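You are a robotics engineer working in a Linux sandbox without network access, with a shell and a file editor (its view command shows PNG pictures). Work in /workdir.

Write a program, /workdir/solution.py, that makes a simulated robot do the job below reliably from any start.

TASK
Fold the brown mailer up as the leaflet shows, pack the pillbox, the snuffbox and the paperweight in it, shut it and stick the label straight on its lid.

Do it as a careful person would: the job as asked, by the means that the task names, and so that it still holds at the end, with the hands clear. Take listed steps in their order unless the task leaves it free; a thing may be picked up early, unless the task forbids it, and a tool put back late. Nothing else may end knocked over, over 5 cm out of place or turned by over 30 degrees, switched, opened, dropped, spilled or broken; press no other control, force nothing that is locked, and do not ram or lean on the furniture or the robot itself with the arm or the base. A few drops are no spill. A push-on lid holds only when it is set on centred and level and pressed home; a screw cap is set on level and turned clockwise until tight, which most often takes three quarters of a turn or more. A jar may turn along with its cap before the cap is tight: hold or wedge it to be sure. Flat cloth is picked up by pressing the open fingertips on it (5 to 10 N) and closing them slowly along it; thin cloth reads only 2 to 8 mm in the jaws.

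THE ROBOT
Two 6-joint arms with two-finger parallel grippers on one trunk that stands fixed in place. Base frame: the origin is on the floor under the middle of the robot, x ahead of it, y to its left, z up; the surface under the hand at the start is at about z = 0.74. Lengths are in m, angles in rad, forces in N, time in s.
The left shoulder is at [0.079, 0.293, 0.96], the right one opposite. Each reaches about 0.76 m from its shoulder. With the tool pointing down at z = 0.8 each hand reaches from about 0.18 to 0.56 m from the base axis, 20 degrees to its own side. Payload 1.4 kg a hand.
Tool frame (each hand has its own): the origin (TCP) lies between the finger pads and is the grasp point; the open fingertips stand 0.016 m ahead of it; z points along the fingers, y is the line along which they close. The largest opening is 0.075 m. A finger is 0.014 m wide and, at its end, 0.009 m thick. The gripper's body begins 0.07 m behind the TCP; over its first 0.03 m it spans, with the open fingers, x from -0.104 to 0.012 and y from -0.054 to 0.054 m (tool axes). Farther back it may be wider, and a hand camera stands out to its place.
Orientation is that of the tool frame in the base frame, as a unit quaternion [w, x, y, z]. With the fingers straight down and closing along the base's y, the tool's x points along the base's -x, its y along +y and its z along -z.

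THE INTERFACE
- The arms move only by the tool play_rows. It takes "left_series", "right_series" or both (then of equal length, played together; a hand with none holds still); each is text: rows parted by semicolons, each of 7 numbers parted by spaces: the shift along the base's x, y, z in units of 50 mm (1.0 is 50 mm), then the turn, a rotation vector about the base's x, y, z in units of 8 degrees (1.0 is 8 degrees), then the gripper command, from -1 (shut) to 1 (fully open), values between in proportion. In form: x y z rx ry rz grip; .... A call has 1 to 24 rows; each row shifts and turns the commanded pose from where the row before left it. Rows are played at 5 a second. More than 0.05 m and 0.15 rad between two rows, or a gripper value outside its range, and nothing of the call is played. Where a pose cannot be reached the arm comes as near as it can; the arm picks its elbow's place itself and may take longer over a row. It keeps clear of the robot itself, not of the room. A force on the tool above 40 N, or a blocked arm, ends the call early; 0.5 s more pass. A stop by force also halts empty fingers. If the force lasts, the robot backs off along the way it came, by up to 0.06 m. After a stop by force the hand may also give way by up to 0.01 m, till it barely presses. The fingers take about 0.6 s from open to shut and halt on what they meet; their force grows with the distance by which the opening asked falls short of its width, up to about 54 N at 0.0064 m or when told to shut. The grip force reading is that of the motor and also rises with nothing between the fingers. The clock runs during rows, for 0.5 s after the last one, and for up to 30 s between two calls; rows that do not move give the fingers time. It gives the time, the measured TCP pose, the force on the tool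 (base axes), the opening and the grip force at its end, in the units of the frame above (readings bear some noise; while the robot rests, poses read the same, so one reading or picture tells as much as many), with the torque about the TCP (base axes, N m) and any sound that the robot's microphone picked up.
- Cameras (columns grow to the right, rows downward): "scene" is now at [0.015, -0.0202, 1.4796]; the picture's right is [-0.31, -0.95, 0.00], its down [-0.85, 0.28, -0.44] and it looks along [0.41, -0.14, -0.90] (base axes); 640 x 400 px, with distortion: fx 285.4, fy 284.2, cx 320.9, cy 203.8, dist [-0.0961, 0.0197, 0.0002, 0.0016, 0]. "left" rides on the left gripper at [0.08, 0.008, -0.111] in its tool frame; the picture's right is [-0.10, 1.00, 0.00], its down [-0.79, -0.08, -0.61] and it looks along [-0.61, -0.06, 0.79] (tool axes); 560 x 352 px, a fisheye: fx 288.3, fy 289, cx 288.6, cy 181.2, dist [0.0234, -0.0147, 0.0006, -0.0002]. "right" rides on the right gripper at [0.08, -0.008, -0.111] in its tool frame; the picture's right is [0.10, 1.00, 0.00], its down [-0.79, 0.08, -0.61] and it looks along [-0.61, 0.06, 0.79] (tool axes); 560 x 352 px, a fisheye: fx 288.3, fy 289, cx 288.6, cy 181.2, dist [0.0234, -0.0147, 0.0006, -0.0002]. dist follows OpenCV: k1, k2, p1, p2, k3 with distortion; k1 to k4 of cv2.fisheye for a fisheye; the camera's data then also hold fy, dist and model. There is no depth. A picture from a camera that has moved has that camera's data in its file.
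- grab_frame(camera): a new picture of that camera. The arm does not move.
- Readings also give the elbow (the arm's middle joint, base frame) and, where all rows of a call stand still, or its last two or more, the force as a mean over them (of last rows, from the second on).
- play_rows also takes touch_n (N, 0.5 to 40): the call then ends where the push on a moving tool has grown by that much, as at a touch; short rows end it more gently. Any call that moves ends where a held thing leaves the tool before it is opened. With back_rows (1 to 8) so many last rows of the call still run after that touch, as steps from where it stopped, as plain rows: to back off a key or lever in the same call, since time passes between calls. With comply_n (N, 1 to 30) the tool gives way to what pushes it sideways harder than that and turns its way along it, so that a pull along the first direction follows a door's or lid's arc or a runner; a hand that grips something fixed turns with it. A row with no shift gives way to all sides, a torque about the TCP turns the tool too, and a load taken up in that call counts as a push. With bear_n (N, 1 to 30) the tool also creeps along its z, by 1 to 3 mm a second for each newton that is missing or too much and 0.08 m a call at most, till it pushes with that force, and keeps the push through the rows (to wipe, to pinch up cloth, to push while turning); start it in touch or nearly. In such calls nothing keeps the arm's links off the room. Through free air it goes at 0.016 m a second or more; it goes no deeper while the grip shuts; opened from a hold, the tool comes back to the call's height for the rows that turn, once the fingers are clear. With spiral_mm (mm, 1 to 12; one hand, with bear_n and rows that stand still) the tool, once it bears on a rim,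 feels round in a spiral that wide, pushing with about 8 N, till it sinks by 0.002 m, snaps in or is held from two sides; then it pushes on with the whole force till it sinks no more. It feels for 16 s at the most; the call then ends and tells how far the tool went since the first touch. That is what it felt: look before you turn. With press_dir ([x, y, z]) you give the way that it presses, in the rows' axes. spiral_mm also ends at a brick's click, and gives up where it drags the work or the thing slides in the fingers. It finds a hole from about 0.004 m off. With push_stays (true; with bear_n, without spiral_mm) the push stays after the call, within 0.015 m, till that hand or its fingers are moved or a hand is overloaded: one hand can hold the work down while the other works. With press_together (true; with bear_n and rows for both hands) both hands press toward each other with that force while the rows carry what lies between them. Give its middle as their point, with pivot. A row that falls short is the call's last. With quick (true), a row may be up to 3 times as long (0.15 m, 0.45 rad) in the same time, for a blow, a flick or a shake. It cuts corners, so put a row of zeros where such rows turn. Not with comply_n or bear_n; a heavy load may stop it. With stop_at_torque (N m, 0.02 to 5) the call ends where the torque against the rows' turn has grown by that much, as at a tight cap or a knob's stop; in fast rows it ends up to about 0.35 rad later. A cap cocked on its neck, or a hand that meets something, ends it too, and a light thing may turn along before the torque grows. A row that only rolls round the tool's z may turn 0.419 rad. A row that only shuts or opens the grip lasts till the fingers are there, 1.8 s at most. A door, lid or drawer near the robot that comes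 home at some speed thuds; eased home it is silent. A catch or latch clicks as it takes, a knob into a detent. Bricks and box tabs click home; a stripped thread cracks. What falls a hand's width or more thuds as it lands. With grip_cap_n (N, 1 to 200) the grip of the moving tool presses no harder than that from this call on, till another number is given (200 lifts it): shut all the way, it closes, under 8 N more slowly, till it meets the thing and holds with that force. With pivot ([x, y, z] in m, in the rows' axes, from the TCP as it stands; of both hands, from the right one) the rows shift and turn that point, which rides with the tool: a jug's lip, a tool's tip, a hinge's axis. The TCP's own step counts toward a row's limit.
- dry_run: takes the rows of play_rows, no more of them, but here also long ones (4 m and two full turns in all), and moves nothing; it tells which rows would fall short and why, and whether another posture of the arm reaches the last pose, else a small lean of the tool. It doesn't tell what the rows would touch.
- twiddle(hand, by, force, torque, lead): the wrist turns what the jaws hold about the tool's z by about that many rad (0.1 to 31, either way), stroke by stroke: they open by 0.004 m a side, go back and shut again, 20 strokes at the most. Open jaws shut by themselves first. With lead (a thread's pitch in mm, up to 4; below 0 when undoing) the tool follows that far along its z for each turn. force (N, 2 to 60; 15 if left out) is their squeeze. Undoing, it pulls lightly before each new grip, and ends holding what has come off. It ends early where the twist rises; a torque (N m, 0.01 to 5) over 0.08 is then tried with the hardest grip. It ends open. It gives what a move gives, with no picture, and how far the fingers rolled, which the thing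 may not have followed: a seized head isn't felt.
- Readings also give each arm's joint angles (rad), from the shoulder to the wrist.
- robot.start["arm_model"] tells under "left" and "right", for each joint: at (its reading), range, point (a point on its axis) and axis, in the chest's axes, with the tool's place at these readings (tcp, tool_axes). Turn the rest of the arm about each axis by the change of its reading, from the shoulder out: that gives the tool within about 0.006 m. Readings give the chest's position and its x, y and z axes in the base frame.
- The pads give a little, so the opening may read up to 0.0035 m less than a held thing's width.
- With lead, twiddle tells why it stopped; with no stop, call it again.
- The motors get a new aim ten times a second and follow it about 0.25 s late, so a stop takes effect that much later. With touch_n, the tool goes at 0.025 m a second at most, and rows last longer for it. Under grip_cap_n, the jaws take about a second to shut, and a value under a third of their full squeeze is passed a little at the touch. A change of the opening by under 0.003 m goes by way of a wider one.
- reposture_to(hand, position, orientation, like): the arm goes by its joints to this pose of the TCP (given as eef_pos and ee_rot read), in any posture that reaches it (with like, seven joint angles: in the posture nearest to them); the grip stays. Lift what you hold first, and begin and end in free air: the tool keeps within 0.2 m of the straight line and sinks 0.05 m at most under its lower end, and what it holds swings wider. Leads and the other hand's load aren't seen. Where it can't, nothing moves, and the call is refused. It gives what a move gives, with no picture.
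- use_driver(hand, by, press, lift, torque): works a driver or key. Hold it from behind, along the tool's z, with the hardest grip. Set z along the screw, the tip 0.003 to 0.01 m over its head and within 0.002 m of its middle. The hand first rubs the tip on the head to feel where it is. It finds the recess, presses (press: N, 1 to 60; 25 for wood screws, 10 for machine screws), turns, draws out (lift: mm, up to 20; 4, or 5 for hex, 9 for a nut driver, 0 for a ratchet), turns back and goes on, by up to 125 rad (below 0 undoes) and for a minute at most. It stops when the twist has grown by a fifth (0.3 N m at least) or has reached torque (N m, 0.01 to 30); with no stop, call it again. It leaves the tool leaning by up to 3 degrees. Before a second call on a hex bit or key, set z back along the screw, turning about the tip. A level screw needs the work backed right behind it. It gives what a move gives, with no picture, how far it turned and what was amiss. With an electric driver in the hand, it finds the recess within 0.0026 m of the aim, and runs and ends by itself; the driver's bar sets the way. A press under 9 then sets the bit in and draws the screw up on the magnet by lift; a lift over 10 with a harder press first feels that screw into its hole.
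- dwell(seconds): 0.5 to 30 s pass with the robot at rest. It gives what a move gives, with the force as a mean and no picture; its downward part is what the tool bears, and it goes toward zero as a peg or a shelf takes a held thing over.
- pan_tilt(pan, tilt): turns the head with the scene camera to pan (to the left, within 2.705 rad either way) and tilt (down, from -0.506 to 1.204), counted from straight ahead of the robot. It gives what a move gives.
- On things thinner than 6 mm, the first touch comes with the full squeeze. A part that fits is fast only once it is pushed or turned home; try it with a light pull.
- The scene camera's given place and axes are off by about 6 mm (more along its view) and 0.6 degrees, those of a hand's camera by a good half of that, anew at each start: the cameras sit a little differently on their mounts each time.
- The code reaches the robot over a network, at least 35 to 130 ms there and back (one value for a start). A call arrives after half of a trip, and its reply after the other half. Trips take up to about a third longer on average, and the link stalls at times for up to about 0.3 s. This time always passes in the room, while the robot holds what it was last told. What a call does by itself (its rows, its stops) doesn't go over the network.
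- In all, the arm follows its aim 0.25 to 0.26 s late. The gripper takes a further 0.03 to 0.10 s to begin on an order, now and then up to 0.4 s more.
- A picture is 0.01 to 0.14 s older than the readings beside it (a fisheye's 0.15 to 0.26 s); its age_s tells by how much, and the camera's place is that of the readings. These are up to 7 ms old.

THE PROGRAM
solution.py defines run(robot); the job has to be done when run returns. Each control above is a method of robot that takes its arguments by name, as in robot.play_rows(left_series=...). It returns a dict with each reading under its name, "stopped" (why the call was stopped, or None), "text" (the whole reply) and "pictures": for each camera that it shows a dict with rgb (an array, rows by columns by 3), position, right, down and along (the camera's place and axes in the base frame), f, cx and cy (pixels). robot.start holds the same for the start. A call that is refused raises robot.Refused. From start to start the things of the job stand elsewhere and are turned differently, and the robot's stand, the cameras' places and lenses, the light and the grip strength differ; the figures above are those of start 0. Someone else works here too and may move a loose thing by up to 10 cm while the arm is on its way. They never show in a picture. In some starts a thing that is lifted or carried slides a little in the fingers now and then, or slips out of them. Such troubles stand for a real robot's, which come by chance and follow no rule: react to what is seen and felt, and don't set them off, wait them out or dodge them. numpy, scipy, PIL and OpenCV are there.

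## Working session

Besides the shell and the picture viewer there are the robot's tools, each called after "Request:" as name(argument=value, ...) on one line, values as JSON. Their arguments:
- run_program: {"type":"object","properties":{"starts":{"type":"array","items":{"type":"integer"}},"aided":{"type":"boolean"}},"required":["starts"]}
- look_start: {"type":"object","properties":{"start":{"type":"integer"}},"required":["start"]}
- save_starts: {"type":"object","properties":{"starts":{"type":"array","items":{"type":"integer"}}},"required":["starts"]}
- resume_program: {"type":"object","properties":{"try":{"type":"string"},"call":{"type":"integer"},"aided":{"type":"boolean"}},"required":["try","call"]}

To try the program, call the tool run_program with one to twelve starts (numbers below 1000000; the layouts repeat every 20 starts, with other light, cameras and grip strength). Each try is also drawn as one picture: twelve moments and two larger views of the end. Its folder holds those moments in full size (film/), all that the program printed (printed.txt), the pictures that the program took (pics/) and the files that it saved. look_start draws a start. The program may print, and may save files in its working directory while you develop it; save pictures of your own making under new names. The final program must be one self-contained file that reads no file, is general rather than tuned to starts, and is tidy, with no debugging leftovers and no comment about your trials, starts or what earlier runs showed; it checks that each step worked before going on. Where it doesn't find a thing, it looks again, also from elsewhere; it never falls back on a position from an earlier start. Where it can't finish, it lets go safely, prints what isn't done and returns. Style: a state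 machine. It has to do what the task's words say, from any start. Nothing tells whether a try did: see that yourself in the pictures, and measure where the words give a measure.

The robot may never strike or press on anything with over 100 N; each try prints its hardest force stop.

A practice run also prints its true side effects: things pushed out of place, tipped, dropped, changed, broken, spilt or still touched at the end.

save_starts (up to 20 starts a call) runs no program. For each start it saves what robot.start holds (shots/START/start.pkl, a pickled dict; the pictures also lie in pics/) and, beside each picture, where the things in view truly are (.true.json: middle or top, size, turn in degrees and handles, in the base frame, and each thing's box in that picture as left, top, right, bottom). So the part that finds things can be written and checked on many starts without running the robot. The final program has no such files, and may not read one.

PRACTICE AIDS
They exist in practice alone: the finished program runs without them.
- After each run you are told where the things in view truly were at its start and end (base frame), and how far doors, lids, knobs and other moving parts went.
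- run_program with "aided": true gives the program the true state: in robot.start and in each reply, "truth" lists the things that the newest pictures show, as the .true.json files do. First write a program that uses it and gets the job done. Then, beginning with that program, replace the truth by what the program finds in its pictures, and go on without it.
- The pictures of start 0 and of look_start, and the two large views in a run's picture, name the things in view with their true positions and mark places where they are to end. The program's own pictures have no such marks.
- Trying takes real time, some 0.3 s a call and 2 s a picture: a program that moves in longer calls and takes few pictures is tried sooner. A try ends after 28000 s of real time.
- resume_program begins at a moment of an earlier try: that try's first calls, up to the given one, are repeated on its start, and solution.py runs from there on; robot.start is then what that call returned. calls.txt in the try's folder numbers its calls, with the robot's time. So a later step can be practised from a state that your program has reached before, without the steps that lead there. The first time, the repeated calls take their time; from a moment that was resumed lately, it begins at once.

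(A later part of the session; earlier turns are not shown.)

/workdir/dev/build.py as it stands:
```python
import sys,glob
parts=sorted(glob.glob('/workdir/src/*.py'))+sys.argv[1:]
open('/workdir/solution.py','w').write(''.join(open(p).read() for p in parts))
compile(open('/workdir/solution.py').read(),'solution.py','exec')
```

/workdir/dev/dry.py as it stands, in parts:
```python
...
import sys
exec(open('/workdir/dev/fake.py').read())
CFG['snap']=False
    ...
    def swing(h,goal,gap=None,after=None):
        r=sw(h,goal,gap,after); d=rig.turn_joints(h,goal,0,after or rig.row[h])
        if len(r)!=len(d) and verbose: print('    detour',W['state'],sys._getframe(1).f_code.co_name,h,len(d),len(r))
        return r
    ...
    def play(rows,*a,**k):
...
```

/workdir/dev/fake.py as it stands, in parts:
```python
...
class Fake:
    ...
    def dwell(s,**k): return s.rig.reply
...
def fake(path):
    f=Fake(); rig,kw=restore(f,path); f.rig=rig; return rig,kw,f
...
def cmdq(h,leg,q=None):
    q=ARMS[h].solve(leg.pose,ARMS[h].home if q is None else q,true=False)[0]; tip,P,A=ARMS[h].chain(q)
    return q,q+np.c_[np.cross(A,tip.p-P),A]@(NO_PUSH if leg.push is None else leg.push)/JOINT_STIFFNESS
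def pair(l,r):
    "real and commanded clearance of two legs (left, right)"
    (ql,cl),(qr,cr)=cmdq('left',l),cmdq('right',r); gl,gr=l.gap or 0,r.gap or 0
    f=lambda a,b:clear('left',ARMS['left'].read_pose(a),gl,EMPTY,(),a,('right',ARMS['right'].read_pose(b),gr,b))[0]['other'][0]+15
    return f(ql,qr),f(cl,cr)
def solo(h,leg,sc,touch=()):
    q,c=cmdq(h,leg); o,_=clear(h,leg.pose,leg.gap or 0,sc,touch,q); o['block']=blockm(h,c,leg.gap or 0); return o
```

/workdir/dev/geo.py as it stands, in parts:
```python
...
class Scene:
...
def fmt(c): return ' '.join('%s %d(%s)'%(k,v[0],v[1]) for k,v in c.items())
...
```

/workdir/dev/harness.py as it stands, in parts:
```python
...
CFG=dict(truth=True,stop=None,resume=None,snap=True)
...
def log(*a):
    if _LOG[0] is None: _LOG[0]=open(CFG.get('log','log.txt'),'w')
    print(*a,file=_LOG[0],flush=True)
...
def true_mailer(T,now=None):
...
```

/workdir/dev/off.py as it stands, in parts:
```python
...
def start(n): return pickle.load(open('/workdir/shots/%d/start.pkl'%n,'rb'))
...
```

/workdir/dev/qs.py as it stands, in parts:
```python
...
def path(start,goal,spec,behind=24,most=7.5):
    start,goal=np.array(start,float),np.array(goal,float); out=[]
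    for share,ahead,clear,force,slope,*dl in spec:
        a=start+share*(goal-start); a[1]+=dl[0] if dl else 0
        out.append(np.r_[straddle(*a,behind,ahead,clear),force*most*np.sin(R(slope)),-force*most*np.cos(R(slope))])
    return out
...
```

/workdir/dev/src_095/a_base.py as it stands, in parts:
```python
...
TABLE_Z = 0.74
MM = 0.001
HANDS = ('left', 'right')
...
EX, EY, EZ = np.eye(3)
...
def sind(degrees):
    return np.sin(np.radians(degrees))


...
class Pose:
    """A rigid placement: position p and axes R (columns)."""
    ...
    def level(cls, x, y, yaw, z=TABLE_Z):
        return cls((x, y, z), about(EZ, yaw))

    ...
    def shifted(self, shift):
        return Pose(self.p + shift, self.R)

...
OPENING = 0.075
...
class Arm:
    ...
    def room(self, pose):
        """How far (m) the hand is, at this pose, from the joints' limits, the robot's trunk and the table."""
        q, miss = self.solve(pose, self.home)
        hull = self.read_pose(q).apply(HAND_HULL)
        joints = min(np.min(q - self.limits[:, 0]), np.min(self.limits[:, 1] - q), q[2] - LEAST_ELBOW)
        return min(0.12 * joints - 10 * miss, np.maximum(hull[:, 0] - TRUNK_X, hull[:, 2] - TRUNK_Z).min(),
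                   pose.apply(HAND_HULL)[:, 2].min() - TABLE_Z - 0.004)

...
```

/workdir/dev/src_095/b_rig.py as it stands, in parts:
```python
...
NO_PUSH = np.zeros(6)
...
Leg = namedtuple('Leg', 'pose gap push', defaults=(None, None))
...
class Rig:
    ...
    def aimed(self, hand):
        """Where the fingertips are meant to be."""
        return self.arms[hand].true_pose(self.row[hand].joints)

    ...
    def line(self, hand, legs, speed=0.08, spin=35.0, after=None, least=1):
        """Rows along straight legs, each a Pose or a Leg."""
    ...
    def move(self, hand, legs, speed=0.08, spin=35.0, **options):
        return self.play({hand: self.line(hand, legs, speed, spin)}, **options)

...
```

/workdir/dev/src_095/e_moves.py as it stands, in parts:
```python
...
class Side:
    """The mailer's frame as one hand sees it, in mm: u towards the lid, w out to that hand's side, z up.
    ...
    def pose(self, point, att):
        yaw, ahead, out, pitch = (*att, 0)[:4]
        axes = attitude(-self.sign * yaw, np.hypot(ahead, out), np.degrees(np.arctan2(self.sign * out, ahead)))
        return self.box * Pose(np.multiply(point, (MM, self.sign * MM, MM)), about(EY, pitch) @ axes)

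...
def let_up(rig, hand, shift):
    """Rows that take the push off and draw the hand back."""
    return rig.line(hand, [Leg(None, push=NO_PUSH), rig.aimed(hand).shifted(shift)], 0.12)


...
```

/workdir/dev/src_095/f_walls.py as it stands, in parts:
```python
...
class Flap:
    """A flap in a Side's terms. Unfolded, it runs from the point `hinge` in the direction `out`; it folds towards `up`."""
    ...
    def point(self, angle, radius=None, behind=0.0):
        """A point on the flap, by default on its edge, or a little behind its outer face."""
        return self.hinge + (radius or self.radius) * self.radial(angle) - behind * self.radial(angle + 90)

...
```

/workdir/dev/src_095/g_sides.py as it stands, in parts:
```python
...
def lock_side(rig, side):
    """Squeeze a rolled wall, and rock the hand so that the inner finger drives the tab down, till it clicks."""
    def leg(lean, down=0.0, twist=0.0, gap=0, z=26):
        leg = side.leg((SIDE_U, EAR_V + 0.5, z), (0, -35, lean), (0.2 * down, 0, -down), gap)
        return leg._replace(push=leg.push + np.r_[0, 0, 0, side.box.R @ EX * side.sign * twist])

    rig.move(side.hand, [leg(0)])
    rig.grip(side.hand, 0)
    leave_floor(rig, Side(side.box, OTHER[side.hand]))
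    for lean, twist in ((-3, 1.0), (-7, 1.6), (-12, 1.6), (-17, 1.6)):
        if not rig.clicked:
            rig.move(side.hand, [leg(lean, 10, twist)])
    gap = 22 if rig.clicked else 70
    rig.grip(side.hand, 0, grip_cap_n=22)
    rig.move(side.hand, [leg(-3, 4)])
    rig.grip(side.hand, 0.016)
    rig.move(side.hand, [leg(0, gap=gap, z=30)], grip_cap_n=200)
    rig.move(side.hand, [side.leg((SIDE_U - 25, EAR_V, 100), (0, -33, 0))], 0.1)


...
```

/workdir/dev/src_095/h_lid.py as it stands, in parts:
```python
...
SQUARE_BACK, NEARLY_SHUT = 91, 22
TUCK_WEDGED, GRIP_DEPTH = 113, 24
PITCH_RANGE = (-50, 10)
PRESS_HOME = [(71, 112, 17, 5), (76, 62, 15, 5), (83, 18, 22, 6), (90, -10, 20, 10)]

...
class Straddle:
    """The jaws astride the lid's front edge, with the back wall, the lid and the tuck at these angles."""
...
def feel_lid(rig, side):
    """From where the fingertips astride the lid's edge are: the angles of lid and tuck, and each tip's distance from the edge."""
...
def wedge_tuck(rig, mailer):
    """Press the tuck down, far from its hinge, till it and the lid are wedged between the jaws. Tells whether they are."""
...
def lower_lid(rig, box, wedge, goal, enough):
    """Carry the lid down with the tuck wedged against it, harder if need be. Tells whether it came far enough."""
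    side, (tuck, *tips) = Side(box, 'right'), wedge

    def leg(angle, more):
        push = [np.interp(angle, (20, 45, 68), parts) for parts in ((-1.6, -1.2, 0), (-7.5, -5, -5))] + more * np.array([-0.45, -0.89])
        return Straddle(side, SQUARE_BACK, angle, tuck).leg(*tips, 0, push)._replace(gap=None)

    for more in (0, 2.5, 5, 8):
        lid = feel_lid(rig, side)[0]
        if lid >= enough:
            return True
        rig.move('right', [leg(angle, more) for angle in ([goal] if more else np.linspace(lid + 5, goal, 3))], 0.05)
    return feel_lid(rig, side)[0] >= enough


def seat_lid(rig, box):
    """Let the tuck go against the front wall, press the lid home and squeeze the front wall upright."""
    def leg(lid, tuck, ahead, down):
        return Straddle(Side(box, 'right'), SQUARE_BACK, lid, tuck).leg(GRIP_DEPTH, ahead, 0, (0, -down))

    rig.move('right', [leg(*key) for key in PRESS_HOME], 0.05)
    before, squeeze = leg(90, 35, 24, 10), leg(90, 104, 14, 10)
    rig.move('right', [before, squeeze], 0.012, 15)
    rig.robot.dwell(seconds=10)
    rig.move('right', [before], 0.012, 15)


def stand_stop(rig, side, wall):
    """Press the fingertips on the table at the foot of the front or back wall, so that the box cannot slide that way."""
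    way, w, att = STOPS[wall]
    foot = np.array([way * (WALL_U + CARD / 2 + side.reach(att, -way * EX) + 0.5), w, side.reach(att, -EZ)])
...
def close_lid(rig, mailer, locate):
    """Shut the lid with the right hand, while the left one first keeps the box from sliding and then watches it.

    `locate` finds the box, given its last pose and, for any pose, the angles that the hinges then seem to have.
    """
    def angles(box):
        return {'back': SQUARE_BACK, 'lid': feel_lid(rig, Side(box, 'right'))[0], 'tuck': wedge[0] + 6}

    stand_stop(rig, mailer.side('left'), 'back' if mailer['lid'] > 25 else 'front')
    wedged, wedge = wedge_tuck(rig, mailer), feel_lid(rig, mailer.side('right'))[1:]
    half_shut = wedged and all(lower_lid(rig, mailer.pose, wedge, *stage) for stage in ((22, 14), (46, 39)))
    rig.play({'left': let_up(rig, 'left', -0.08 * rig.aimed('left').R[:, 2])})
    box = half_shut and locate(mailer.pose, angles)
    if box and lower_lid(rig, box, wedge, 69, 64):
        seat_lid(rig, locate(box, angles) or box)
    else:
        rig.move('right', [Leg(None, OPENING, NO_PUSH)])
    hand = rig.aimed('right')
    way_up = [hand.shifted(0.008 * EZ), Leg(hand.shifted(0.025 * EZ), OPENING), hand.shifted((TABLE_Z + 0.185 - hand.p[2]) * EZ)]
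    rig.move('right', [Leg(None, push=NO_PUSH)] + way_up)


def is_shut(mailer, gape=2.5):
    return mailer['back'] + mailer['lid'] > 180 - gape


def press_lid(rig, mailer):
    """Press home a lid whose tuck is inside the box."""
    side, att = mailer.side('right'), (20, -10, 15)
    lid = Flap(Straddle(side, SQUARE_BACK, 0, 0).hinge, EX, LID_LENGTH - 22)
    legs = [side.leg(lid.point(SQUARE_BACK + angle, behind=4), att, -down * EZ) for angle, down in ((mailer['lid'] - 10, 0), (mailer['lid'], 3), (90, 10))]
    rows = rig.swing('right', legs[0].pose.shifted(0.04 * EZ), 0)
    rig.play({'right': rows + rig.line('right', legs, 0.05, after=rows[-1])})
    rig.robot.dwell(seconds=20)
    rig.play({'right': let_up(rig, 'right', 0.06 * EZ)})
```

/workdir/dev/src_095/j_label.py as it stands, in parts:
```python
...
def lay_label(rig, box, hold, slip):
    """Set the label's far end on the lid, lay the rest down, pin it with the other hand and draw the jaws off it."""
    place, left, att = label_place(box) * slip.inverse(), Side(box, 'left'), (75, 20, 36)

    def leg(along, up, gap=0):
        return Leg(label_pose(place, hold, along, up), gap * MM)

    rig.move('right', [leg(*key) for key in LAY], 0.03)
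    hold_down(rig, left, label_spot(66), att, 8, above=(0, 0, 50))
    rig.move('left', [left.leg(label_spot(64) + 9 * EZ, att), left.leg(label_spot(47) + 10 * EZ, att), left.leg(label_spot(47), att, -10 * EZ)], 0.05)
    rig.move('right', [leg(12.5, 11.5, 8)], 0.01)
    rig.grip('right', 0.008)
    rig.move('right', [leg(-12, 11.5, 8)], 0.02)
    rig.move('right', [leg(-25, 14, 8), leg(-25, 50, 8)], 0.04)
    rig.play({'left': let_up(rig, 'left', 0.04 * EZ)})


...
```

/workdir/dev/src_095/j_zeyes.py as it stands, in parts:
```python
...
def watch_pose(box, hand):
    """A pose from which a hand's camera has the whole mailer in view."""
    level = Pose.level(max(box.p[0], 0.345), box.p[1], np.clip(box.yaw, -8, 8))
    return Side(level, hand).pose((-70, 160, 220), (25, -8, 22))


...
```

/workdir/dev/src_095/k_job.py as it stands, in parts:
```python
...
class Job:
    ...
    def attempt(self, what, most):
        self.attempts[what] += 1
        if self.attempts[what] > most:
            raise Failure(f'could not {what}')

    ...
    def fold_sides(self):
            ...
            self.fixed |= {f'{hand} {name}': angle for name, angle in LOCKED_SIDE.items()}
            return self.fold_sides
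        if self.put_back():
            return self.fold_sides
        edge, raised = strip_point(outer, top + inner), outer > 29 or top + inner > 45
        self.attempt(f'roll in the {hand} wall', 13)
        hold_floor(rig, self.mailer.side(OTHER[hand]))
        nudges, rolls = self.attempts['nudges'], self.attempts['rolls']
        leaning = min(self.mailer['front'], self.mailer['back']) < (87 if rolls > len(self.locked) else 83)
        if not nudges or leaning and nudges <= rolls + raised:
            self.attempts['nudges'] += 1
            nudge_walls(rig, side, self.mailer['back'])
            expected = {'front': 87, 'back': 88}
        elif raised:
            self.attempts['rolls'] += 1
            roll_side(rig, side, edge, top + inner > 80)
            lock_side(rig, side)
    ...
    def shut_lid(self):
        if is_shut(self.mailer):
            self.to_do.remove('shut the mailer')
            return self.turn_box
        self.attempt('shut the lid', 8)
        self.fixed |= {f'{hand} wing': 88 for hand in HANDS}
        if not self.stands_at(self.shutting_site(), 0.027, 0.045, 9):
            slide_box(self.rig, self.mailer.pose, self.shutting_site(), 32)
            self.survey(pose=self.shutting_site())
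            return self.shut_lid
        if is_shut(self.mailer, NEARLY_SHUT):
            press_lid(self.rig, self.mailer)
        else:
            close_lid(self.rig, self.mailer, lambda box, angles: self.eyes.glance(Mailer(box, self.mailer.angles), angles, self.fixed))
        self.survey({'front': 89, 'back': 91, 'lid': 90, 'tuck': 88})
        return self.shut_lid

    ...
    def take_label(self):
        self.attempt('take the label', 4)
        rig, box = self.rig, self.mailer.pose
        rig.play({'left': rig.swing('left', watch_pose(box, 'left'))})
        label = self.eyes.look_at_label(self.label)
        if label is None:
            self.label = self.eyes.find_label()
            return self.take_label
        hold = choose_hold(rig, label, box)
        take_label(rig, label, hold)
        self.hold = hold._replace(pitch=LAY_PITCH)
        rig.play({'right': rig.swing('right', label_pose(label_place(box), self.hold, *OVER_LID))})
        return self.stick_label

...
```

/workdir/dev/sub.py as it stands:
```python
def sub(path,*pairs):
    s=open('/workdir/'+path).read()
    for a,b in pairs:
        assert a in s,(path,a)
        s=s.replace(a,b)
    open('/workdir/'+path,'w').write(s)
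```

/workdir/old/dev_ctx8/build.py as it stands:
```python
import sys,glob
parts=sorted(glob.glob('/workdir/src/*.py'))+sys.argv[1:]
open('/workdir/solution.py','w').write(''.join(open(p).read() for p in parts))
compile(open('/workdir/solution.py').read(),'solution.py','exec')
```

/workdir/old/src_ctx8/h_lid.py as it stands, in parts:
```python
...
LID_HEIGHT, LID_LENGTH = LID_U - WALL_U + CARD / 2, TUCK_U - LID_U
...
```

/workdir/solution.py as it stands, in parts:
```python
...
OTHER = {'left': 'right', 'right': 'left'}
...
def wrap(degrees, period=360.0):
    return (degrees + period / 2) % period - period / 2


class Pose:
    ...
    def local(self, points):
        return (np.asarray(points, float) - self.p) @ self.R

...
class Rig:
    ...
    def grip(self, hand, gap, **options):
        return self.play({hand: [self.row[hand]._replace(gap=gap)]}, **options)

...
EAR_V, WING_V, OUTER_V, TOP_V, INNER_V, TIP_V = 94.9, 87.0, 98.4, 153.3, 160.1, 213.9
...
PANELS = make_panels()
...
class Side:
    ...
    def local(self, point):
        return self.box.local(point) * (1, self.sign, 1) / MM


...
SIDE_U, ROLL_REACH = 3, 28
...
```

```bash
cd /workdir && cat > /tmp/e1.py <<'E'
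import sys; sys.path.insert(0,'/workdir/dev')
from sub import sub
sub('src/h_lid.py',
("PRESS_HOME = [(71, 112, 17, 5), (76, 62, 15, 5), (83, 18, 22, 6), (90, -10, 20, 10)]",
 "TIGHTEST_WEDGE = (127, 30, 42)\nPRESS_HOME = [(70, 110, 16, 5), (72, 54, 16, 5), (79, 12, 24, 6), (90, -12, 24, 10)]"),
('''    """Carry the lid down with the tuck wedged against it, harder if need be. Tells whether it came far enough."""
    side, (tuck, *tips) = Side(box, 'right'), wedge

    def leg(angle, more):
        push = [np.interp(angle, (20, 45, 68), parts) for parts in ((-1.6, -1.2, 0), (-7.5, -5, -5))] + more * np.array([-0.45, -0.89])
        return Straddle(side, SQUARE_BACK, angle, tuck).leg(*tips, 0, push)._replace(gap=None)

    for more in (0, 2.5, 5, 8):
        lid = feel_lid(rig, side)[0]
        if lid >= enough:
            return True
        rig.move('right', [leg(angle, more) for angle in ([goal] if more else np.linspace(lid + 5, goal, 3))], 0.05)
    return feel_lid(rig, side)[0] >= enough


def seat_lid(rig, box):
    """Let the tuck go against the front wall, press the lid home and squeeze the front wall upright."""
    def leg(lid, tuck, ahead, down):
        return Straddle(Side(box, 'right'), SQUARE_BACK, lid, tuck).leg(GRIP_DEPTH, ahead, 0, (0, -down))

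    rig.move('right', [leg(*key) for key in PRESS_HOME], 0.05)
    before, squeeze = leg(90, 35, 24, 10), leg(90, 104, 14, 10)
    rig.move('right', [before, squeeze], 0.012, 15)
    rig.robot.dwell(seconds=10)
    rig.move('right', [before], 0.012, 15)
''','''    """Carry the lid down with the tuck wedged against it, harder if need be. Tells whether it came far enough.

    A tuck that is bent too far would stay slack in the box, so the jaws then bear down less.
    """
    side, (tuck, *tips) = Side(box, 'right'), wedge

    def leg(angle, share, more):
        usual = np.array([np.interp(angle, (20, 45, 68), parts) for parts in ((-1.6, -1.2, 0), (-7.5, -5, -5))])
        push = share * usual + more * np.array([-0.45, -0.89])
        return Straddle(side, SQUARE_BACK, angle, tuck).leg(*tips, 0, push)._replace(gap=None)

    for more in (0, 2.5, 5, 8):
        lid, bend = feel_lid(rig, side)[:2]
        if lid >= enough:
            return True
        angles = [goal] if more else np.linspace(lid + 5, goal, 3)
        rig.move('right', [leg(angle, np.interp(bend, (123, 140), (1, 0.5)), more) for angle in angles], 0.05)
    return feel_lid(rig, side)[0] >= enough


def astride(box, lid, tuck, ahead, down):
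    """A leg that presses on the lid with one fingertip; the other is where a tuck at this angle would be."""
    return Straddle(Side(box, 'right'), SQUARE_BACK, lid, tuck).leg(GRIP_DEPTH, ahead, 0, (0, -down))


def leave_lid(rig):
    hand = rig.aimed('right')
    way_up = [hand.shifted(0.008 * EZ), Leg(hand.shifted(0.025 * EZ), OPENING), hand.shifted((TABLE_Z + 0.185 - hand.p[2]) * EZ)]
    rig.move('right', [Leg(None, push=NO_PUSH)] + way_up)
'''),
('''    wedged, wedge = wedge_tuck(rig, mailer), feel_lid(rig, mailer.side('right'))[1:]
''','''    wedged = wedge_tuck(rig, mailer)
    wedge = np.minimum(feel_lid(rig, mailer.side('right'))[1:], TIGHTEST_WEDGE)
'''),
('''        seat_lid(rig, locate(box, angles) or box)
    else:
        rig.move('right', [Leg(None, OPENING, NO_PUSH)])
    hand = rig.aimed('right')
    way_up = [hand.shifted(0.008 * EZ), Leg(hand.shifted(0.025 * EZ), OPENING), hand.shifted((TABLE_Z + 0.185 - hand.p[2]) * EZ)]
    rig.move('right', [Leg(None, push=NO_PUSH)] + way_up)
''','''        box = locate(box, angles) or box
        rig.move('right', [astride(box, *key) for key in PRESS_HOME], 0.05)
        rig.robot.dwell(seconds=6)
    else:
        rig.move('right', [Leg(None, OPENING, NO_PUSH)])
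    leave_lid(rig)
'''),
('''def press_lid(rig, mailer):
    """Press home a lid whose tuck is inside the box."""
    side, att = mailer.side('right'), (20, -10, 15)
    lid = Flap(Straddle(side, SQUARE_BACK, 0, 0).hinge, EX, LID_LENGTH - 22)
    legs = [side.leg(lid.point(SQUARE_BACK + angle, behind=4), att, -down * EZ) for angle, down in ((mailer['lid'] - 10, 0), (mailer['lid'], 3), (90, 10))]
    rows = rig.swing('right', legs[0].pose.shifted(0.04 * EZ), 0)
    rig.play({'right': rows + rig.line('right', legs, 0.05, after=rows[-1])})
    rig.robot.dwell(seconds=20)
    rig.play({'right': let_up(rig, 'right', 0.06 * EZ)})
''','''def press_lid(rig, mailer):
    """Press home a lid whose tuck is inside the box, and squeeze the front wall upright against the tuck."""
    pressed, before, squeeze = (astride(mailer.pose, 90, tuck, ahead, 10) for tuck, ahead in ((-10, 26), (35, 26), (104, 14)))
    touch = pressed.pose.shifted((8 + (LID_LENGTH - GRIP_DEPTH) * sind(mailer['back'] + mailer['lid'])) * MM * EZ)
    rows = rig.swing('right', touch.shifted(0.04 * EZ), pressed.gap)
    rig.play({'right': rows + rig.line('right', [touch, pressed], 0.05, after=rows[-1])})
    rig.move('right', [before, squeeze], 0.012, 15)
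    rig.robot.dwell(seconds=12)
    rig.move('right', [before], 0.012, 15)
    leave_lid(rig)
'''))
sub('src/k_job.py',
('''        if is_shut(self.mailer):
            self.to_do.remove('shut the mailer')
            return self.turn_box
        self.attempt('shut the lid', 8)
''','''        square = self.mailer['front'] > 86.5 and self.mailer['back'] > 88
        if is_shut(self.mailer) and self.attempts['presses'] > (0 if square else 2):
            self.to_do.remove('shut the mailer')
            return self.turn_box
        self.attempt('shut the lid', 12)
'''),
('''        if is_shut(self.mailer, NEARLY_SHUT):
            press_lid(self.rig, self.mailer)
''','''        if is_shut(self.mailer, NEARLY_SHUT):
            self.attempts['presses'] += 1
            press_lid(self.rig, self.mailer)
'''),
("leaning = min(self.mailer['front'], self.mailer['back']) < (87 if rolls > len(self.locked) else 83)",
 "leaning = min(self.mailer['front'] + 2, self.mailer['back']) < (88 if rolls > len(self.locked) else 85)"),
("rig.swing('left', watch_pose(box, 'left'))","rig.swing('left', watch_pose(box, 'left').shifted(0.06 * EY))"))
sub('src/j_label.py',("Side(box, 'left'), (75, 20, 36)","Side(box, 'left'), (86, 27, 31)"))
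sub('src/g_sides.py',("((-3, 1.0), (-7, 1.6), (-12, 1.6), (-17, 1.6))","((-3, 1.0), (-7, 1.6), (-12, 1.6), (-17, 1.6), (-21, 1.8))"))
E
python3 /tmp/e1.py && cat > /tmp/t3.py <<'E'
exec(open('/workdir/dev/fake.py').read())
A={'front':89,'back':91,'lid':90,'tuck':88}
for h in HANDS: A|={h+' outer':90,h+' top':84,h+' inner':96,h+' front ear':90,h+' back ear':90,h+' wing':88}
for b in [(0.392,0,0),(0.367,0,-9),(0.367,0,9),(0.419,0.045,9),(0.419,-0.045,9),(0.415,0,30),(0.425,-0.01,32),(0.405,0.01,27)]:
    box=Pose.level(*b); sc=Scene(box,A)
    out=[]
    for tuck,ahead in ((-10,26),(35,26),(104,14)):
        l=astride(box,90,tuck,ahead,10); o=solo('right',l,sc,('lid','front','tuck')); out.append('%s %d %d'%(fmt({'r':o['reach']}),o['card'][0],o['block'][0]))
    print(b,out, round(ARMS['right'].room(astride(box,90,-10,26,10).pose.shifted(0.08*EZ))*1000))
E
python3 /tmp/t3.py; cat dev/x1.py; (python3 dev/dry.py 12 > /tmp/dry12.txt 2>&1 &) ; python3 dev/dry.py 0 2>&1 | tail -40; sleep 8; tail -30 /tmp/dry12.txt
```

```text
(0.392, 0, 0) ['r 52(j5) 12 101', 'r 37(j3) 12 52', 'r 28(j3) 6 27'] 110
(0.367, 0, -9) ['r 46(j3) 12 63', 'r 32(j3) 12 29', 'r 26(j3) 6 6'] 93
(0.367, 0, 9) ['r 49(j5) 12 91', 'r 33(j3) 12 31', 'r 24(j3) 6 5'] 103
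(0.419, 0.045, 9) ['r 49(j5) 12 140', 'r 51(j3) 12 82', 'r 41(j3) 6 52'] 103
(0.419, -0.045, 9) ['r 46(j5) 12 144', 'r 39(j3) 12 82', 'r 28(j3) 6 54'] 89
(0.415, 0, 30) ['r 25(j6) 12 151', 'r 25(j6) 12 96', 'r 25(j6) 6 74'] 39
(0.425, -0.01, 32) ['r 20(j6) 12 163', 'r 19(j6) 12 109', 'r 19(j6) 6 87'] 27
(0.405, 0.01, 27) ['r 32(j6) 12 138', 'r 33(j6) 12 82', 'r 32(j6) 6 60'] 53

def after(job):
    rig=job.rig
    if 'label' in rig.robot.truth:
        t=rig.robot.truth['label']; b=true_mailer(rig.robot.truth,rig.robot.now).pose
        log('LABEL AT',(b.local(t['centre'])/MM).round(),round(wrap(t['yaw']+90-b.yaw)),t['tilt'],job.hold)
def probe(job):
    rig=job.rig; label=job.label; arm=rig.arms['right']
    if label.p[0]>0.34: return
    job.eyes.look_at_label(label)
    for roll in (-90,90):
        for pitch in (55,45,35,25,15):
            out=[]
            for slant in (-45,-30,-15,0,15,30,45):
                legs=scoop(label,Hold(roll,slant,pitch)); room=min(arm.room(l.pose) for l in legs[1:3])
                try: ok=room>-0.02 and rig.in_reach('right',approach_label(rig,legs))
                except Failure: ok=False
                out.append('%4d%s'%(room*1000,'*' if ok else ' '))
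            log('HOLDS',roll,pitch,*out)
CFG.update(after=after)
  pick snuffbox [573. 230. 740.] Grasp(yaw=-48.0, lean=30, width=0.034)
clear_table/fly:3                      l.block 2(cam)
  pick paperweight [346. 192. 740.] Grasp(yaw=-15, lean=30, width=0.038)
clear_table/pick:4                     l.block 6(cam)
  pick pillbox [241. 110. 740.] Grasp(yaw=-90, lean=30, width=0.04)
clear_table/pick:4                     l.block 7(finger)
    detour fold_ears press_over right 11 13
    detour fold_ears press_over left 11 13
    detour fold_sides fly right 6 8
    detour fold_sides fly left 6 8
  pick pillbox [545. 325. 740.] Grasp(yaw=-15, lean=35, width=0.04)
  pick paperweight [395. 325. 740.] Grasp(yaw=-15, lean=35, width=0.038)
  pick snuffbox [470. 325. 740.] Grasp(yaw=-15.0, lean=29, width=0.034)
fold_wings/fold_wing:14                l.lim 5(j4) real 11(cam)
    detour fold_tuck fly right 14 16
    detour shut_lid hold_down left 11 13
shut_lid/hold_down:7                   l.card 0(tip/front)
stick_label/hold_down:7                l.card -2(tip/lid)
layout 0 middle 0.000 Hold(roll=-90, slant=0, pitch=55) []
  pick pillbox [279. 430. 740.] Grasp(yaw=-15, lean=-15, width=0.04)
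  pick paperweight [383. 391. 740.] Grasp(yaw=-15, lean=30, width=0.038)
  pick snuffbox [295. 307. 740.] Grasp(yaw=77.0, lean=30, width=0.034)
    detour raise_back_wall fly right 15 17
    detour fold_ears press_over right 11 13
fold_sides/hold_down:7                 l.card -1(link)
fold_sides/leave_floor:2               l.card -1(link)
    detour fold_sides fly right 6 8
  pick pillbox [470.  446.8 740. ] Grasp(yaw=-15, lean=35, width=0.04)
  pick paperweight [395.  446.8 740. ] Grasp(yaw=-15, lean=35, width=0.038)
  pick snuffbox [545.  446.8 740. ] Grasp(yaw=-15.0, lean=29, width=0.034)
    detour fold_tuck fly right 14 16
    detour shut_lid hold_down left 11 13
shut_lid/hold_down:7                   l.card 0(tip/front)
take_label/take_label:3                r.block 1(finger)
take_label/take_label:4                r.block 4(finger)
stick_label/hold_down:7                l.card -2(tip/lid)
layout 12 middle 0.122 Hold(roll=90, slant=0, pitch=55) []
```

```bash
cd /workdir && cat > /tmp/t4.py <<'E'
exec(open('/workdir/dev/fake.py').read())
A={'front':88,'back':88}
for h in HANDS: A|={h+' outer':90,h+' top':84,h+' inner':96,h+' front ear':90,h+' back ear':90}
for b in [(0.412,0,0),(0.39,0,-7),(0.39,0.12,7),(0.435,0.12,-7),(0.435,-0.03,7)]:
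    box=Pose.level(*b); sc=Scene(box,A)
    for h in HANDS:
        side=Side(box,h); out=[]
        for lean,twist in ((-17,1.6),(-21,1.8)):
            leg=side.leg((SIDE_U,EAR_V+0.5,26),(0,-35,lean),(2,0,-10),0); leg=leg._replace(push=leg.push+np.r_[0,0,0,box.R@EX*side.sign*twist])
            o=solo(h,leg,sc,[n for n in PANELS if n.startswith(h)]); q,c=cmdq(h,leg); lim=ARMS[h].limits
            out.append('%s card %d(%s) block %d lim %d'%(fmt({'r':o['reach']}),*o['card'],o['block'][0],np.degrees(np.minimum(c-lim[:,0],lim[:,1]-c).min())))
            w=Leg(Side(box,OTHER[h]).pose((-20,190,150),(70,-10,25)),0); out.append('pair %d %d'%(pair(w,leg) if h=='right' else pair(leg,w)))
        print(b,h,out)
E
python3 /tmp/t4.py
cat > dev/x1.py <<'E'

def after(job):
    rig=job.rig
    if 'label' in rig.robot.truth:
        t=rig.robot.truth['label']; b=true_mailer(rig.robot.truth,rig.robot.now).pose
        log('LABEL AT',(b.local(t['centre'])/MM).round(),round(wrap(t['yaw']+90-b.yaw)),t['tilt'],job.hold)
CFG.update(after=after)
E
cat > dev/x2.py <<'E'

_wedge=wedge_tuck; FORCED=[]
def wedge_tuck(rig,mailer):
    r=_wedge(rig,mailer)
    if r and not FORCED and int(round(abs(rig.robot.start['left_eef_pos'][0])*1e4))%3==0:
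        FORCED.append(1); g=rig.row['right'].gap; rig.grip('right',g-0.008); rig.row['right']=rig.row['right']._replace(gap=g); log('FORCED'); print('FORCED')
    return r
E
python3 dev/build.py dev/harness.py dev/x1.py dev/x2.py; python3 -c "
import ast;ast.parse(open('/workdir/solution.py').read())"
```

```text
(0.412, 0, 0) left ['r 52(j5) card -3(finger/left top) block 56 lim 50', 'pair 92 123', 'r 49(j5) card -1(finger/left top) block 57 lim 46', 'pair 85 121']
(0.412, 0, 0) right ['r 52(j5) card -3(finger/right top) block 56 lim 50', 'pair 92 123', 'r 49(j5) card -1(finger/right top) block 57 lim 46', 'pair 85 121']
(0.39, 0, -7) left ['r 54(j5) card -3(finger/left top) block 43 lim 52', 'pair 98 123', 'r 50(j5) card -1(finger/left top) block 43 lim 48', 'pair 90 120']
(0.39, 0, -7) right ['r 50(j5) card -3(finger/right top) block 25 lim 48', 'pair 84 121', 'r 47(j5) card -1(finger/right top) block 27 lim 45', 'pair 81 118']
(0.39, 0.12, 7) left ['r 40(j3) card -3(finger/left top) block 21 lim 39', 'pair 98 118', 'r 43(j3) card -1(finger/left top) block 22 lim 42', 'pair 89 113']
(0.39, 0.12, 7) right ['r 51(j5) card -3(finger/right top) block 47 lim 48', 'pair 88 131', 'r 48(j5) card -1(finger/right top) block 48 lim 42', 'pair 83 125']
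(0.435, 0.12, -7) left ['r 48(j3) card -3(finger/left top) block 85 lim 47', 'pair 119 133', 'r 50(j3) card -1(finger/left top) block 84 lim 48', 'pair 110 124']
(0.435, 0.12, -7) right ['r 35(j4) card -3(finger/right top) block 74 lim 29', 'pair 82 130', 'r 26(j4) card -1(finger/right top) block 76 lim 20', 'pair 81 122']
(0.435, -0.03, 7) left ['r 50(j5) card -3(finger/left top) block 69 lim 48', 'pair 85 127', 'r 47(j5) card -1(finger/left top) block 71 lim 43', 'pair 81 121']
(0.435, -0.03, 7) right ['r 57(j5) card -3(finger/right top) block 85 lim 54', 'pair 107 128', 'r 53(j5) card -1(finger/right top) block 85 lim 50', 'pair 97 122']
```

Request:
run_program(starts=[160,162,164,166,167,169,170,172,174,176,177,178], aided=true)

```text
start 160: the program ran to its end; ended at 1059 s after 523 calls; force stops 5, the hardest at 40 N; side effects: none; picture: runs/096_start160/film.png
truly, at the start (base frame, m): brown mailer middle [0.33, -0.073, 0.741], turned -83.0 degrees; pillbox middle [0.241, 0.11, 0.751], turned -53.0 degrees; brown mailer inside top [0.333, -0.073, 0.743], turned -83.0 degrees; snuffbox middle [0.573, 0.23, 0.751], turned 42.0 degrees; paperweight middle [0.346, 0.192, 0.751], turned 153.0 degrees; label middle [0.425, -0.435, 0.815], turned -109.0 degrees; brown mailer right outer wall middle [0.344, -0.198, 0.741], turned to -0.0 degrees (shut 90.0, open 0.0); brown mailer right wall top middle [0.348, -0.229, 0.741], turned to -0.0 degrees (shut 90.0, open 0.0); brown mailer right back ear middle [0.42, -0.181, 0.741], turned to 0.0 degrees (shut 90.0, open 0.0); brown mailer right inner wall middle [0.351, -0.259, 0.741], turned to -0.0 degrees (shut 90.0, open 0.0); brown mailer right front ear middle [0.266, -0.199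, 0.741], turned to -0.0 degrees (shut 90.0, open 0.0); brown mailer back wall middle [0.408, -0.064, 0.741], turned to 0.0 degrees (shut 90.0, open 0.0); brown mailer front wall middle [0.251, -0.082, 0.742], turned to 0.0 degrees (shut 90.0, open 0.0); brown mailer left inner wall middle [0.308, 0.113, 0.742], turned to 0.0 degrees (shut 90.0, open 0.0); brown mailer right lid wing middle [0.498, -0.161, 0.742], turned to 0.0 degrees (shut 90.0, open 0.0); brown mailer left wall top middle [0.311, 0.083, 0.741], turned to -0.0 degrees (shut 90.0, open 0.0)
truly, at the end (base frame, m): label middle [0.432, -0.011, 0.796], turned -60.0 degrees; label feeder middle [0.468, -0.45, 0.777], turned -109.0 degrees; brown mailer left wall top middle [0.365, 0.092, 0.797], turned to 86.8 degrees (shut 90.0, open 0.0); brown mailer left outer wall middle [0.363, 0.095, 0.769], turned to 89.5 degrees (shut 90.0, open 0.0); brown mailer left inner wall middle [0.367, 0.088, 0.77], turned to 92.4 degrees (shut 90.0, open 0.0); brown mailer left lid wing middle [0.37, 0.085, 0.774], turned to 88.9 degrees (shut 90.0, open 0.0); brown mailer right wall top middle [0.46, -0.074, 0.797], turned to 85.6 degrees (shut 90.0, open 0.0); brown mailer right outer wall middle [0.461, -0.076, 0.769], turned to 89.5 degrees (shut 90.0, open 0.0); brown mailer right inner wall middle [0.458, -0.07, 0.77], turned to 93.7 degrees (shut 90.0, open 0.0); brown mailer right lid wing middle [0.456, -0.066, 0.774], turned to 88.9 degrees (shut 90.0, open 0.0)
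truly, parts that move: brown mailer right outer wall turns from 90 (shut) to 0 (open) degrees: -0 at the start, -0 to 90.5 on the way, 89.5 at the end; brown mailer right wall top turns from 90 (shut) to 0 (open) degrees: -0 at the start, -0.4 to 98.9 on the way, 85.6 at the end; brown mailer right back ear turns from 90 (shut) to 0 (open) degrees: 0 at the start, -48.7 to 147.6 on the way, 89.4 at the end; brown mailer right inner wall turns from 90 (shut) to 0 (open) degrees: -0 at the start, -0.1 to 110.2 on the way, 93.7 at the end; brown mailer right front ear turns from 90 (shut) to 0 (open) degrees: -0 at the start, -26.9 to 144.5 on the way, 89.4 at the end; brown mailer back wall turns from 90 (shut) to 0 (open) degrees: 0 at the start, 0 to 151.9 on the way, 91.4 at the end; brown mailer front wall turns from 90 (shut) to 0 (open) degrees: 0 at the start, 0 to 147.8 on the way, 89 at the end; brown mailer left inner wall turns from 90 (shut) to 0 (open) degrees: 0 at the start, 0 to 109.1 on the way, 92.4 at the end
end t=1059 cpu=96 F=89 B=91 lid=91 tuck=88 Lw=89 Rw=89 | (412.3 9.2 29.8)

start 162: the program ran to its end; ended at 1048 s after 538 calls; force stops 1, the hardest at 40 N; side effects: none; picture: runs/096_start162/film.png
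truly, at the start (base frame, m): brown mailer middle [0.262, -0.159, 0.741], turned -86.0 degrees; pillbox middle [0.466, 0.242, 0.751], turned 96.0 degrees; brown mailer inside top [0.266, -0.158, 0.743], turned -86.0 degrees; snuffbox middle [0.224, 0.207, 0.751], turned 72.0 degrees; paperweight middle [0.438, 0.104, 0.751], turned -84.0 degrees; label middle [0.438, -0.447, 0.815], turned -83.0 degrees; brown mailer back wall middle [0.341, -0.154, 0.741], turned to -0.0 degrees (shut 90.0, open 0.0); brown mailer right back ear middle [0.347, -0.271, 0.741], turned to 0.0 degrees (shut 90.0, open 0.0); brown mailer lid middle [0.419, -0.149, 0.741], turned to -0.0 degrees (shut 90.0, open 0.0); brown mailer left inner wall middle [0.25, 0.028, 0.741], turned to -0.0 degrees (shut 90.0, open 0.0); brown mailer right lid wing middle [0.426, -0.255, 0.741], turned to 0.0 degrees (shut 90.0, open 0.0); brown mailer left wall top middle [0.252, -0.002, 0.741], turned to -0.0 degrees (shut 90.0, open 0.0); brown mailer left back ear middle [0.332, -0.037, 0.741], turned to 0.0 degrees (shut 90.0, open 0.0); brown mailer right outer wall middle [0.271, -0.284, 0.741], turned to -0.0 degrees (shut 90.0, open 0.0); brown mailer left outer wall middle [0.254, -0.033, 0.741], turned to -0.0 degrees (shut 90.0, open 0.0); brown mailer right wall top middle [0.273, -0.315, 0.741], turned to -0.0 degrees (shut 90.0, open 0.0)
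truly, at the end (base frame, m): label middle [0.441, -0.025, 0.796], turned -60.0 degrees; label feeder middle [0.483, -0.442, 0.777], turned -83.0 degrees; brown mailer left wall top middle [0.377, 0.078, 0.797], turned to 83.3 degrees (shut 90.0, open 0.0); brown mailer left outer wall middle [0.376, 0.081, 0.769], turned to 89.5 degrees (shut 90.0, open 0.0); brown mailer left inner wall middle [0.379, 0.075, 0.771], turned to 95.9 degrees (shut 90.0, open 0.0); brown mailer left lid wing middle [0.382, 0.071, 0.774], turned to 88.9 degrees (shut 90.0, open 0.0); brown mailer right wall top middle [0.472, -0.087, 0.797], turned to 83.9 degrees (shut 90.0, open 0.0); brown mailer right outer wall middle [0.474, -0.09, 0.769], turned to 89.5 degrees (shut 90.0, open 0.0); brown mailer right inner wall middle [0.47, -0.084, 0.771], turned to 95.3 degrees (shut 90.0, open 0.0)
truly, parts that move: brown mailer back wall turns from 90 (shut) to 0 (open) degrees: -0 at the start, -0 to 149.6 on the way, 91.4 at the end; brown mailer right back ear turns from 90 (shut) to 0 (open) degrees: 0 at the start, -39.8 to 145.1 on the way, 89.5 at the end; brown mailer lid turns from 90 (shut) to 0 (open) degrees: -0 at the start, -1.8 to 91.3 on the way, 91.2 at the end; brown mailer left inner wall turns from 90 (shut) to 0 (open) degrees: -0 at the start, -0 to 111.1 on the way, 95.9 at the end; brown mailer right lid wing turns from 90 (shut) to 0 (open) degrees: 0 at the start, -0.2 to 145.8 on the way, 88.9 at the end; brown mailer left wall top turns from 90 (shut) to 0 (open) degrees: -0 at the start, -0.9 to 98.6 on the way, 83.3 at the end; brown mailer left back ear turns from 90 (shut) to 0 (open) degrees: 0 at the start, -40.6 to 150.7 on the way, 89.5 at the end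; brown mailer right outer wall turns from 90 (shut) to 0 (open) degrees: -0 at the start, -0 to 90.5 on the way, 89.5 at the end
FORCED
end t=1048 cpu=93 F=89 B=91 lid=91 tuck=88 Lw=89 Rw=89 | (424.7 -4.5 29.8)

start 164: the program ran to its end; ended at 1064 s after 539 calls; force stops 1, the hardest at 40 N; side effects: none; picture: runs/096_start164/film.png
truly, at the start (base frame, m): brown mailer middle [0.245, -0.082, 0.741], turned -72.0 degrees; pillbox middle [0.333, 0.146, 0.751], turned 63.0 degrees; brown mailer inside top [0.249, -0.081, 0.743], turned -72.0 degrees; snuffbox middle [0.218, 0.257, 0.751], turned -94.0 degrees; paperweight middle [0.431, 0.085, 0.751], turned 139.0 degrees; label middle [0.445, -0.456, 0.815], turned -68.0 degrees; brown mailer left back ear middle [0.283, 0.054, 0.741], turned to 0.0 degrees (shut 90.0, open 0.0); brown mailer left lid wing middle [0.362, 0.068, 0.741], turned to 0.0 degrees (shut 90.0, open 0.0); brown mailer right outer wall middle [0.284, -0.202, 0.741], turned to -0.0 degrees (shut 90.0, open 0.0); brown mailer left inner wall middle [0.188, 0.096, 0.741], turned to -0.0 degrees (shut 90.0, open 0.0); brown mailer left wall top middle [0.197, 0.067, 0.741], turned to -0.0 degrees (shut 90.0, open 0.0); brown mailer right back ear middle [0.355, -0.17, 0.741], turned to 0.0 degrees (shut 90.0, open 0.0); brown mailer right wall top middle [0.293, -0.231, 0.741], turned to -0.0 degrees (shut 90.0, open 0.0); brown mailer left outer wall middle [0.207, 0.038, 0.741], turned to -0.0 degrees (shut 90.0, open 0.0); brown mailer back wall middle [0.321, -0.058, 0.741], turned to -0.0 degrees (shut 90.0, open 0.0); brown mailer right inner wall middle [0.302, -0.26, 0.741], turned to 0.0 degrees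 (shut 90.0, open 0.0)
truly, at the end (base frame, m): label middle [0.429, -0.01, 0.796], turned -60.0 degrees; label feeder middle [0.487, -0.439, 0.777], turned -67.0 degrees; brown mailer left wall top middle [0.366, 0.092, 0.797], turned to 83.2 degrees (shut 90.0, open 0.0); brown mailer left outer wall middle [0.365, 0.095, 0.769], turned to 89.5 degrees (shut 90.0, open 0.0); brown mailer left inner wall middle [0.368, 0.089, 0.771], turned to 96.0 degrees (shut 90.0, open 0.0); brown mailer left lid wing middle [0.371, 0.086, 0.774], turned to 88.9 degrees (shut 90.0, open 0.0); brown mailer right wall top middle [0.461, -0.073, 0.797], turned to 86.3 degrees (shut 90.0, open 0.0); brown mailer right outer wall middle [0.462, -0.076, 0.769], turned to 89.5 degrees (shut 90.0, open 0.0); brown mailer right inner wall middle [0.459, -0.07, 0.77], turned to 92.9 degrees (shut 90.0, open 0.0); brown mailer right lid wing middle [0.457, -0.066, 0.774], turned to 88.9 degrees (shut 90.0, open 0.0)
truly, parts that move: brown mailer left back ear turns from 90 (shut) to 0 (open) degrees: 0 at the start, -53.6 to 154.9 on the way, 89.5 at the end; brown mailer left lid wing turns from 90 (shut) to 0 (open) degrees: 0 at the start, -0.3 to 144.4 on the way, 88.9 at the end; brown mailer right outer wall turns from 90 (shut) to 0 (open) degrees: -0 at the start, -0.1 to 90.6 on the way, 89.5 at the end; brown mailer left inner wall turns from 90 (shut) to 0 (open) degrees: -0 at the start, -0.1 to 112.1 on the way, 96 at the end; brown mailer left wall top turns from 90 (shut) to 0 (open) degrees: -0 at the start, -0.8 to 99 on the way, 83.2 at the end; brown mailer right back ear turns from 90 (shut) to 0 (open) degrees: 0 at the start, -52.9 to 149.4 on the way, 89.4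 at the end; brown mailer right wall top turns from 90 (shut) to 0 (open) degrees: -0 at the start, -0.5 to 99.3 on the way, 86.3 at the end; brown mailer left outer wall turns from 90 (shut) to 0 (open) degrees: -0 at the start, -0.1 to 90.6 on the way, 89.5 at the end
FORCED
end t=1064 cpu=97 F=89 B=91 lid=91 tuck=88 Lw=89 Rw=89 | (413.5 9.5 29.8)

start 166: the program ran to its end; ended at 1059 s after 515 calls; force stops 1, the hardest at 40 N; side effects: none; picture: runs/096_start166/film.png
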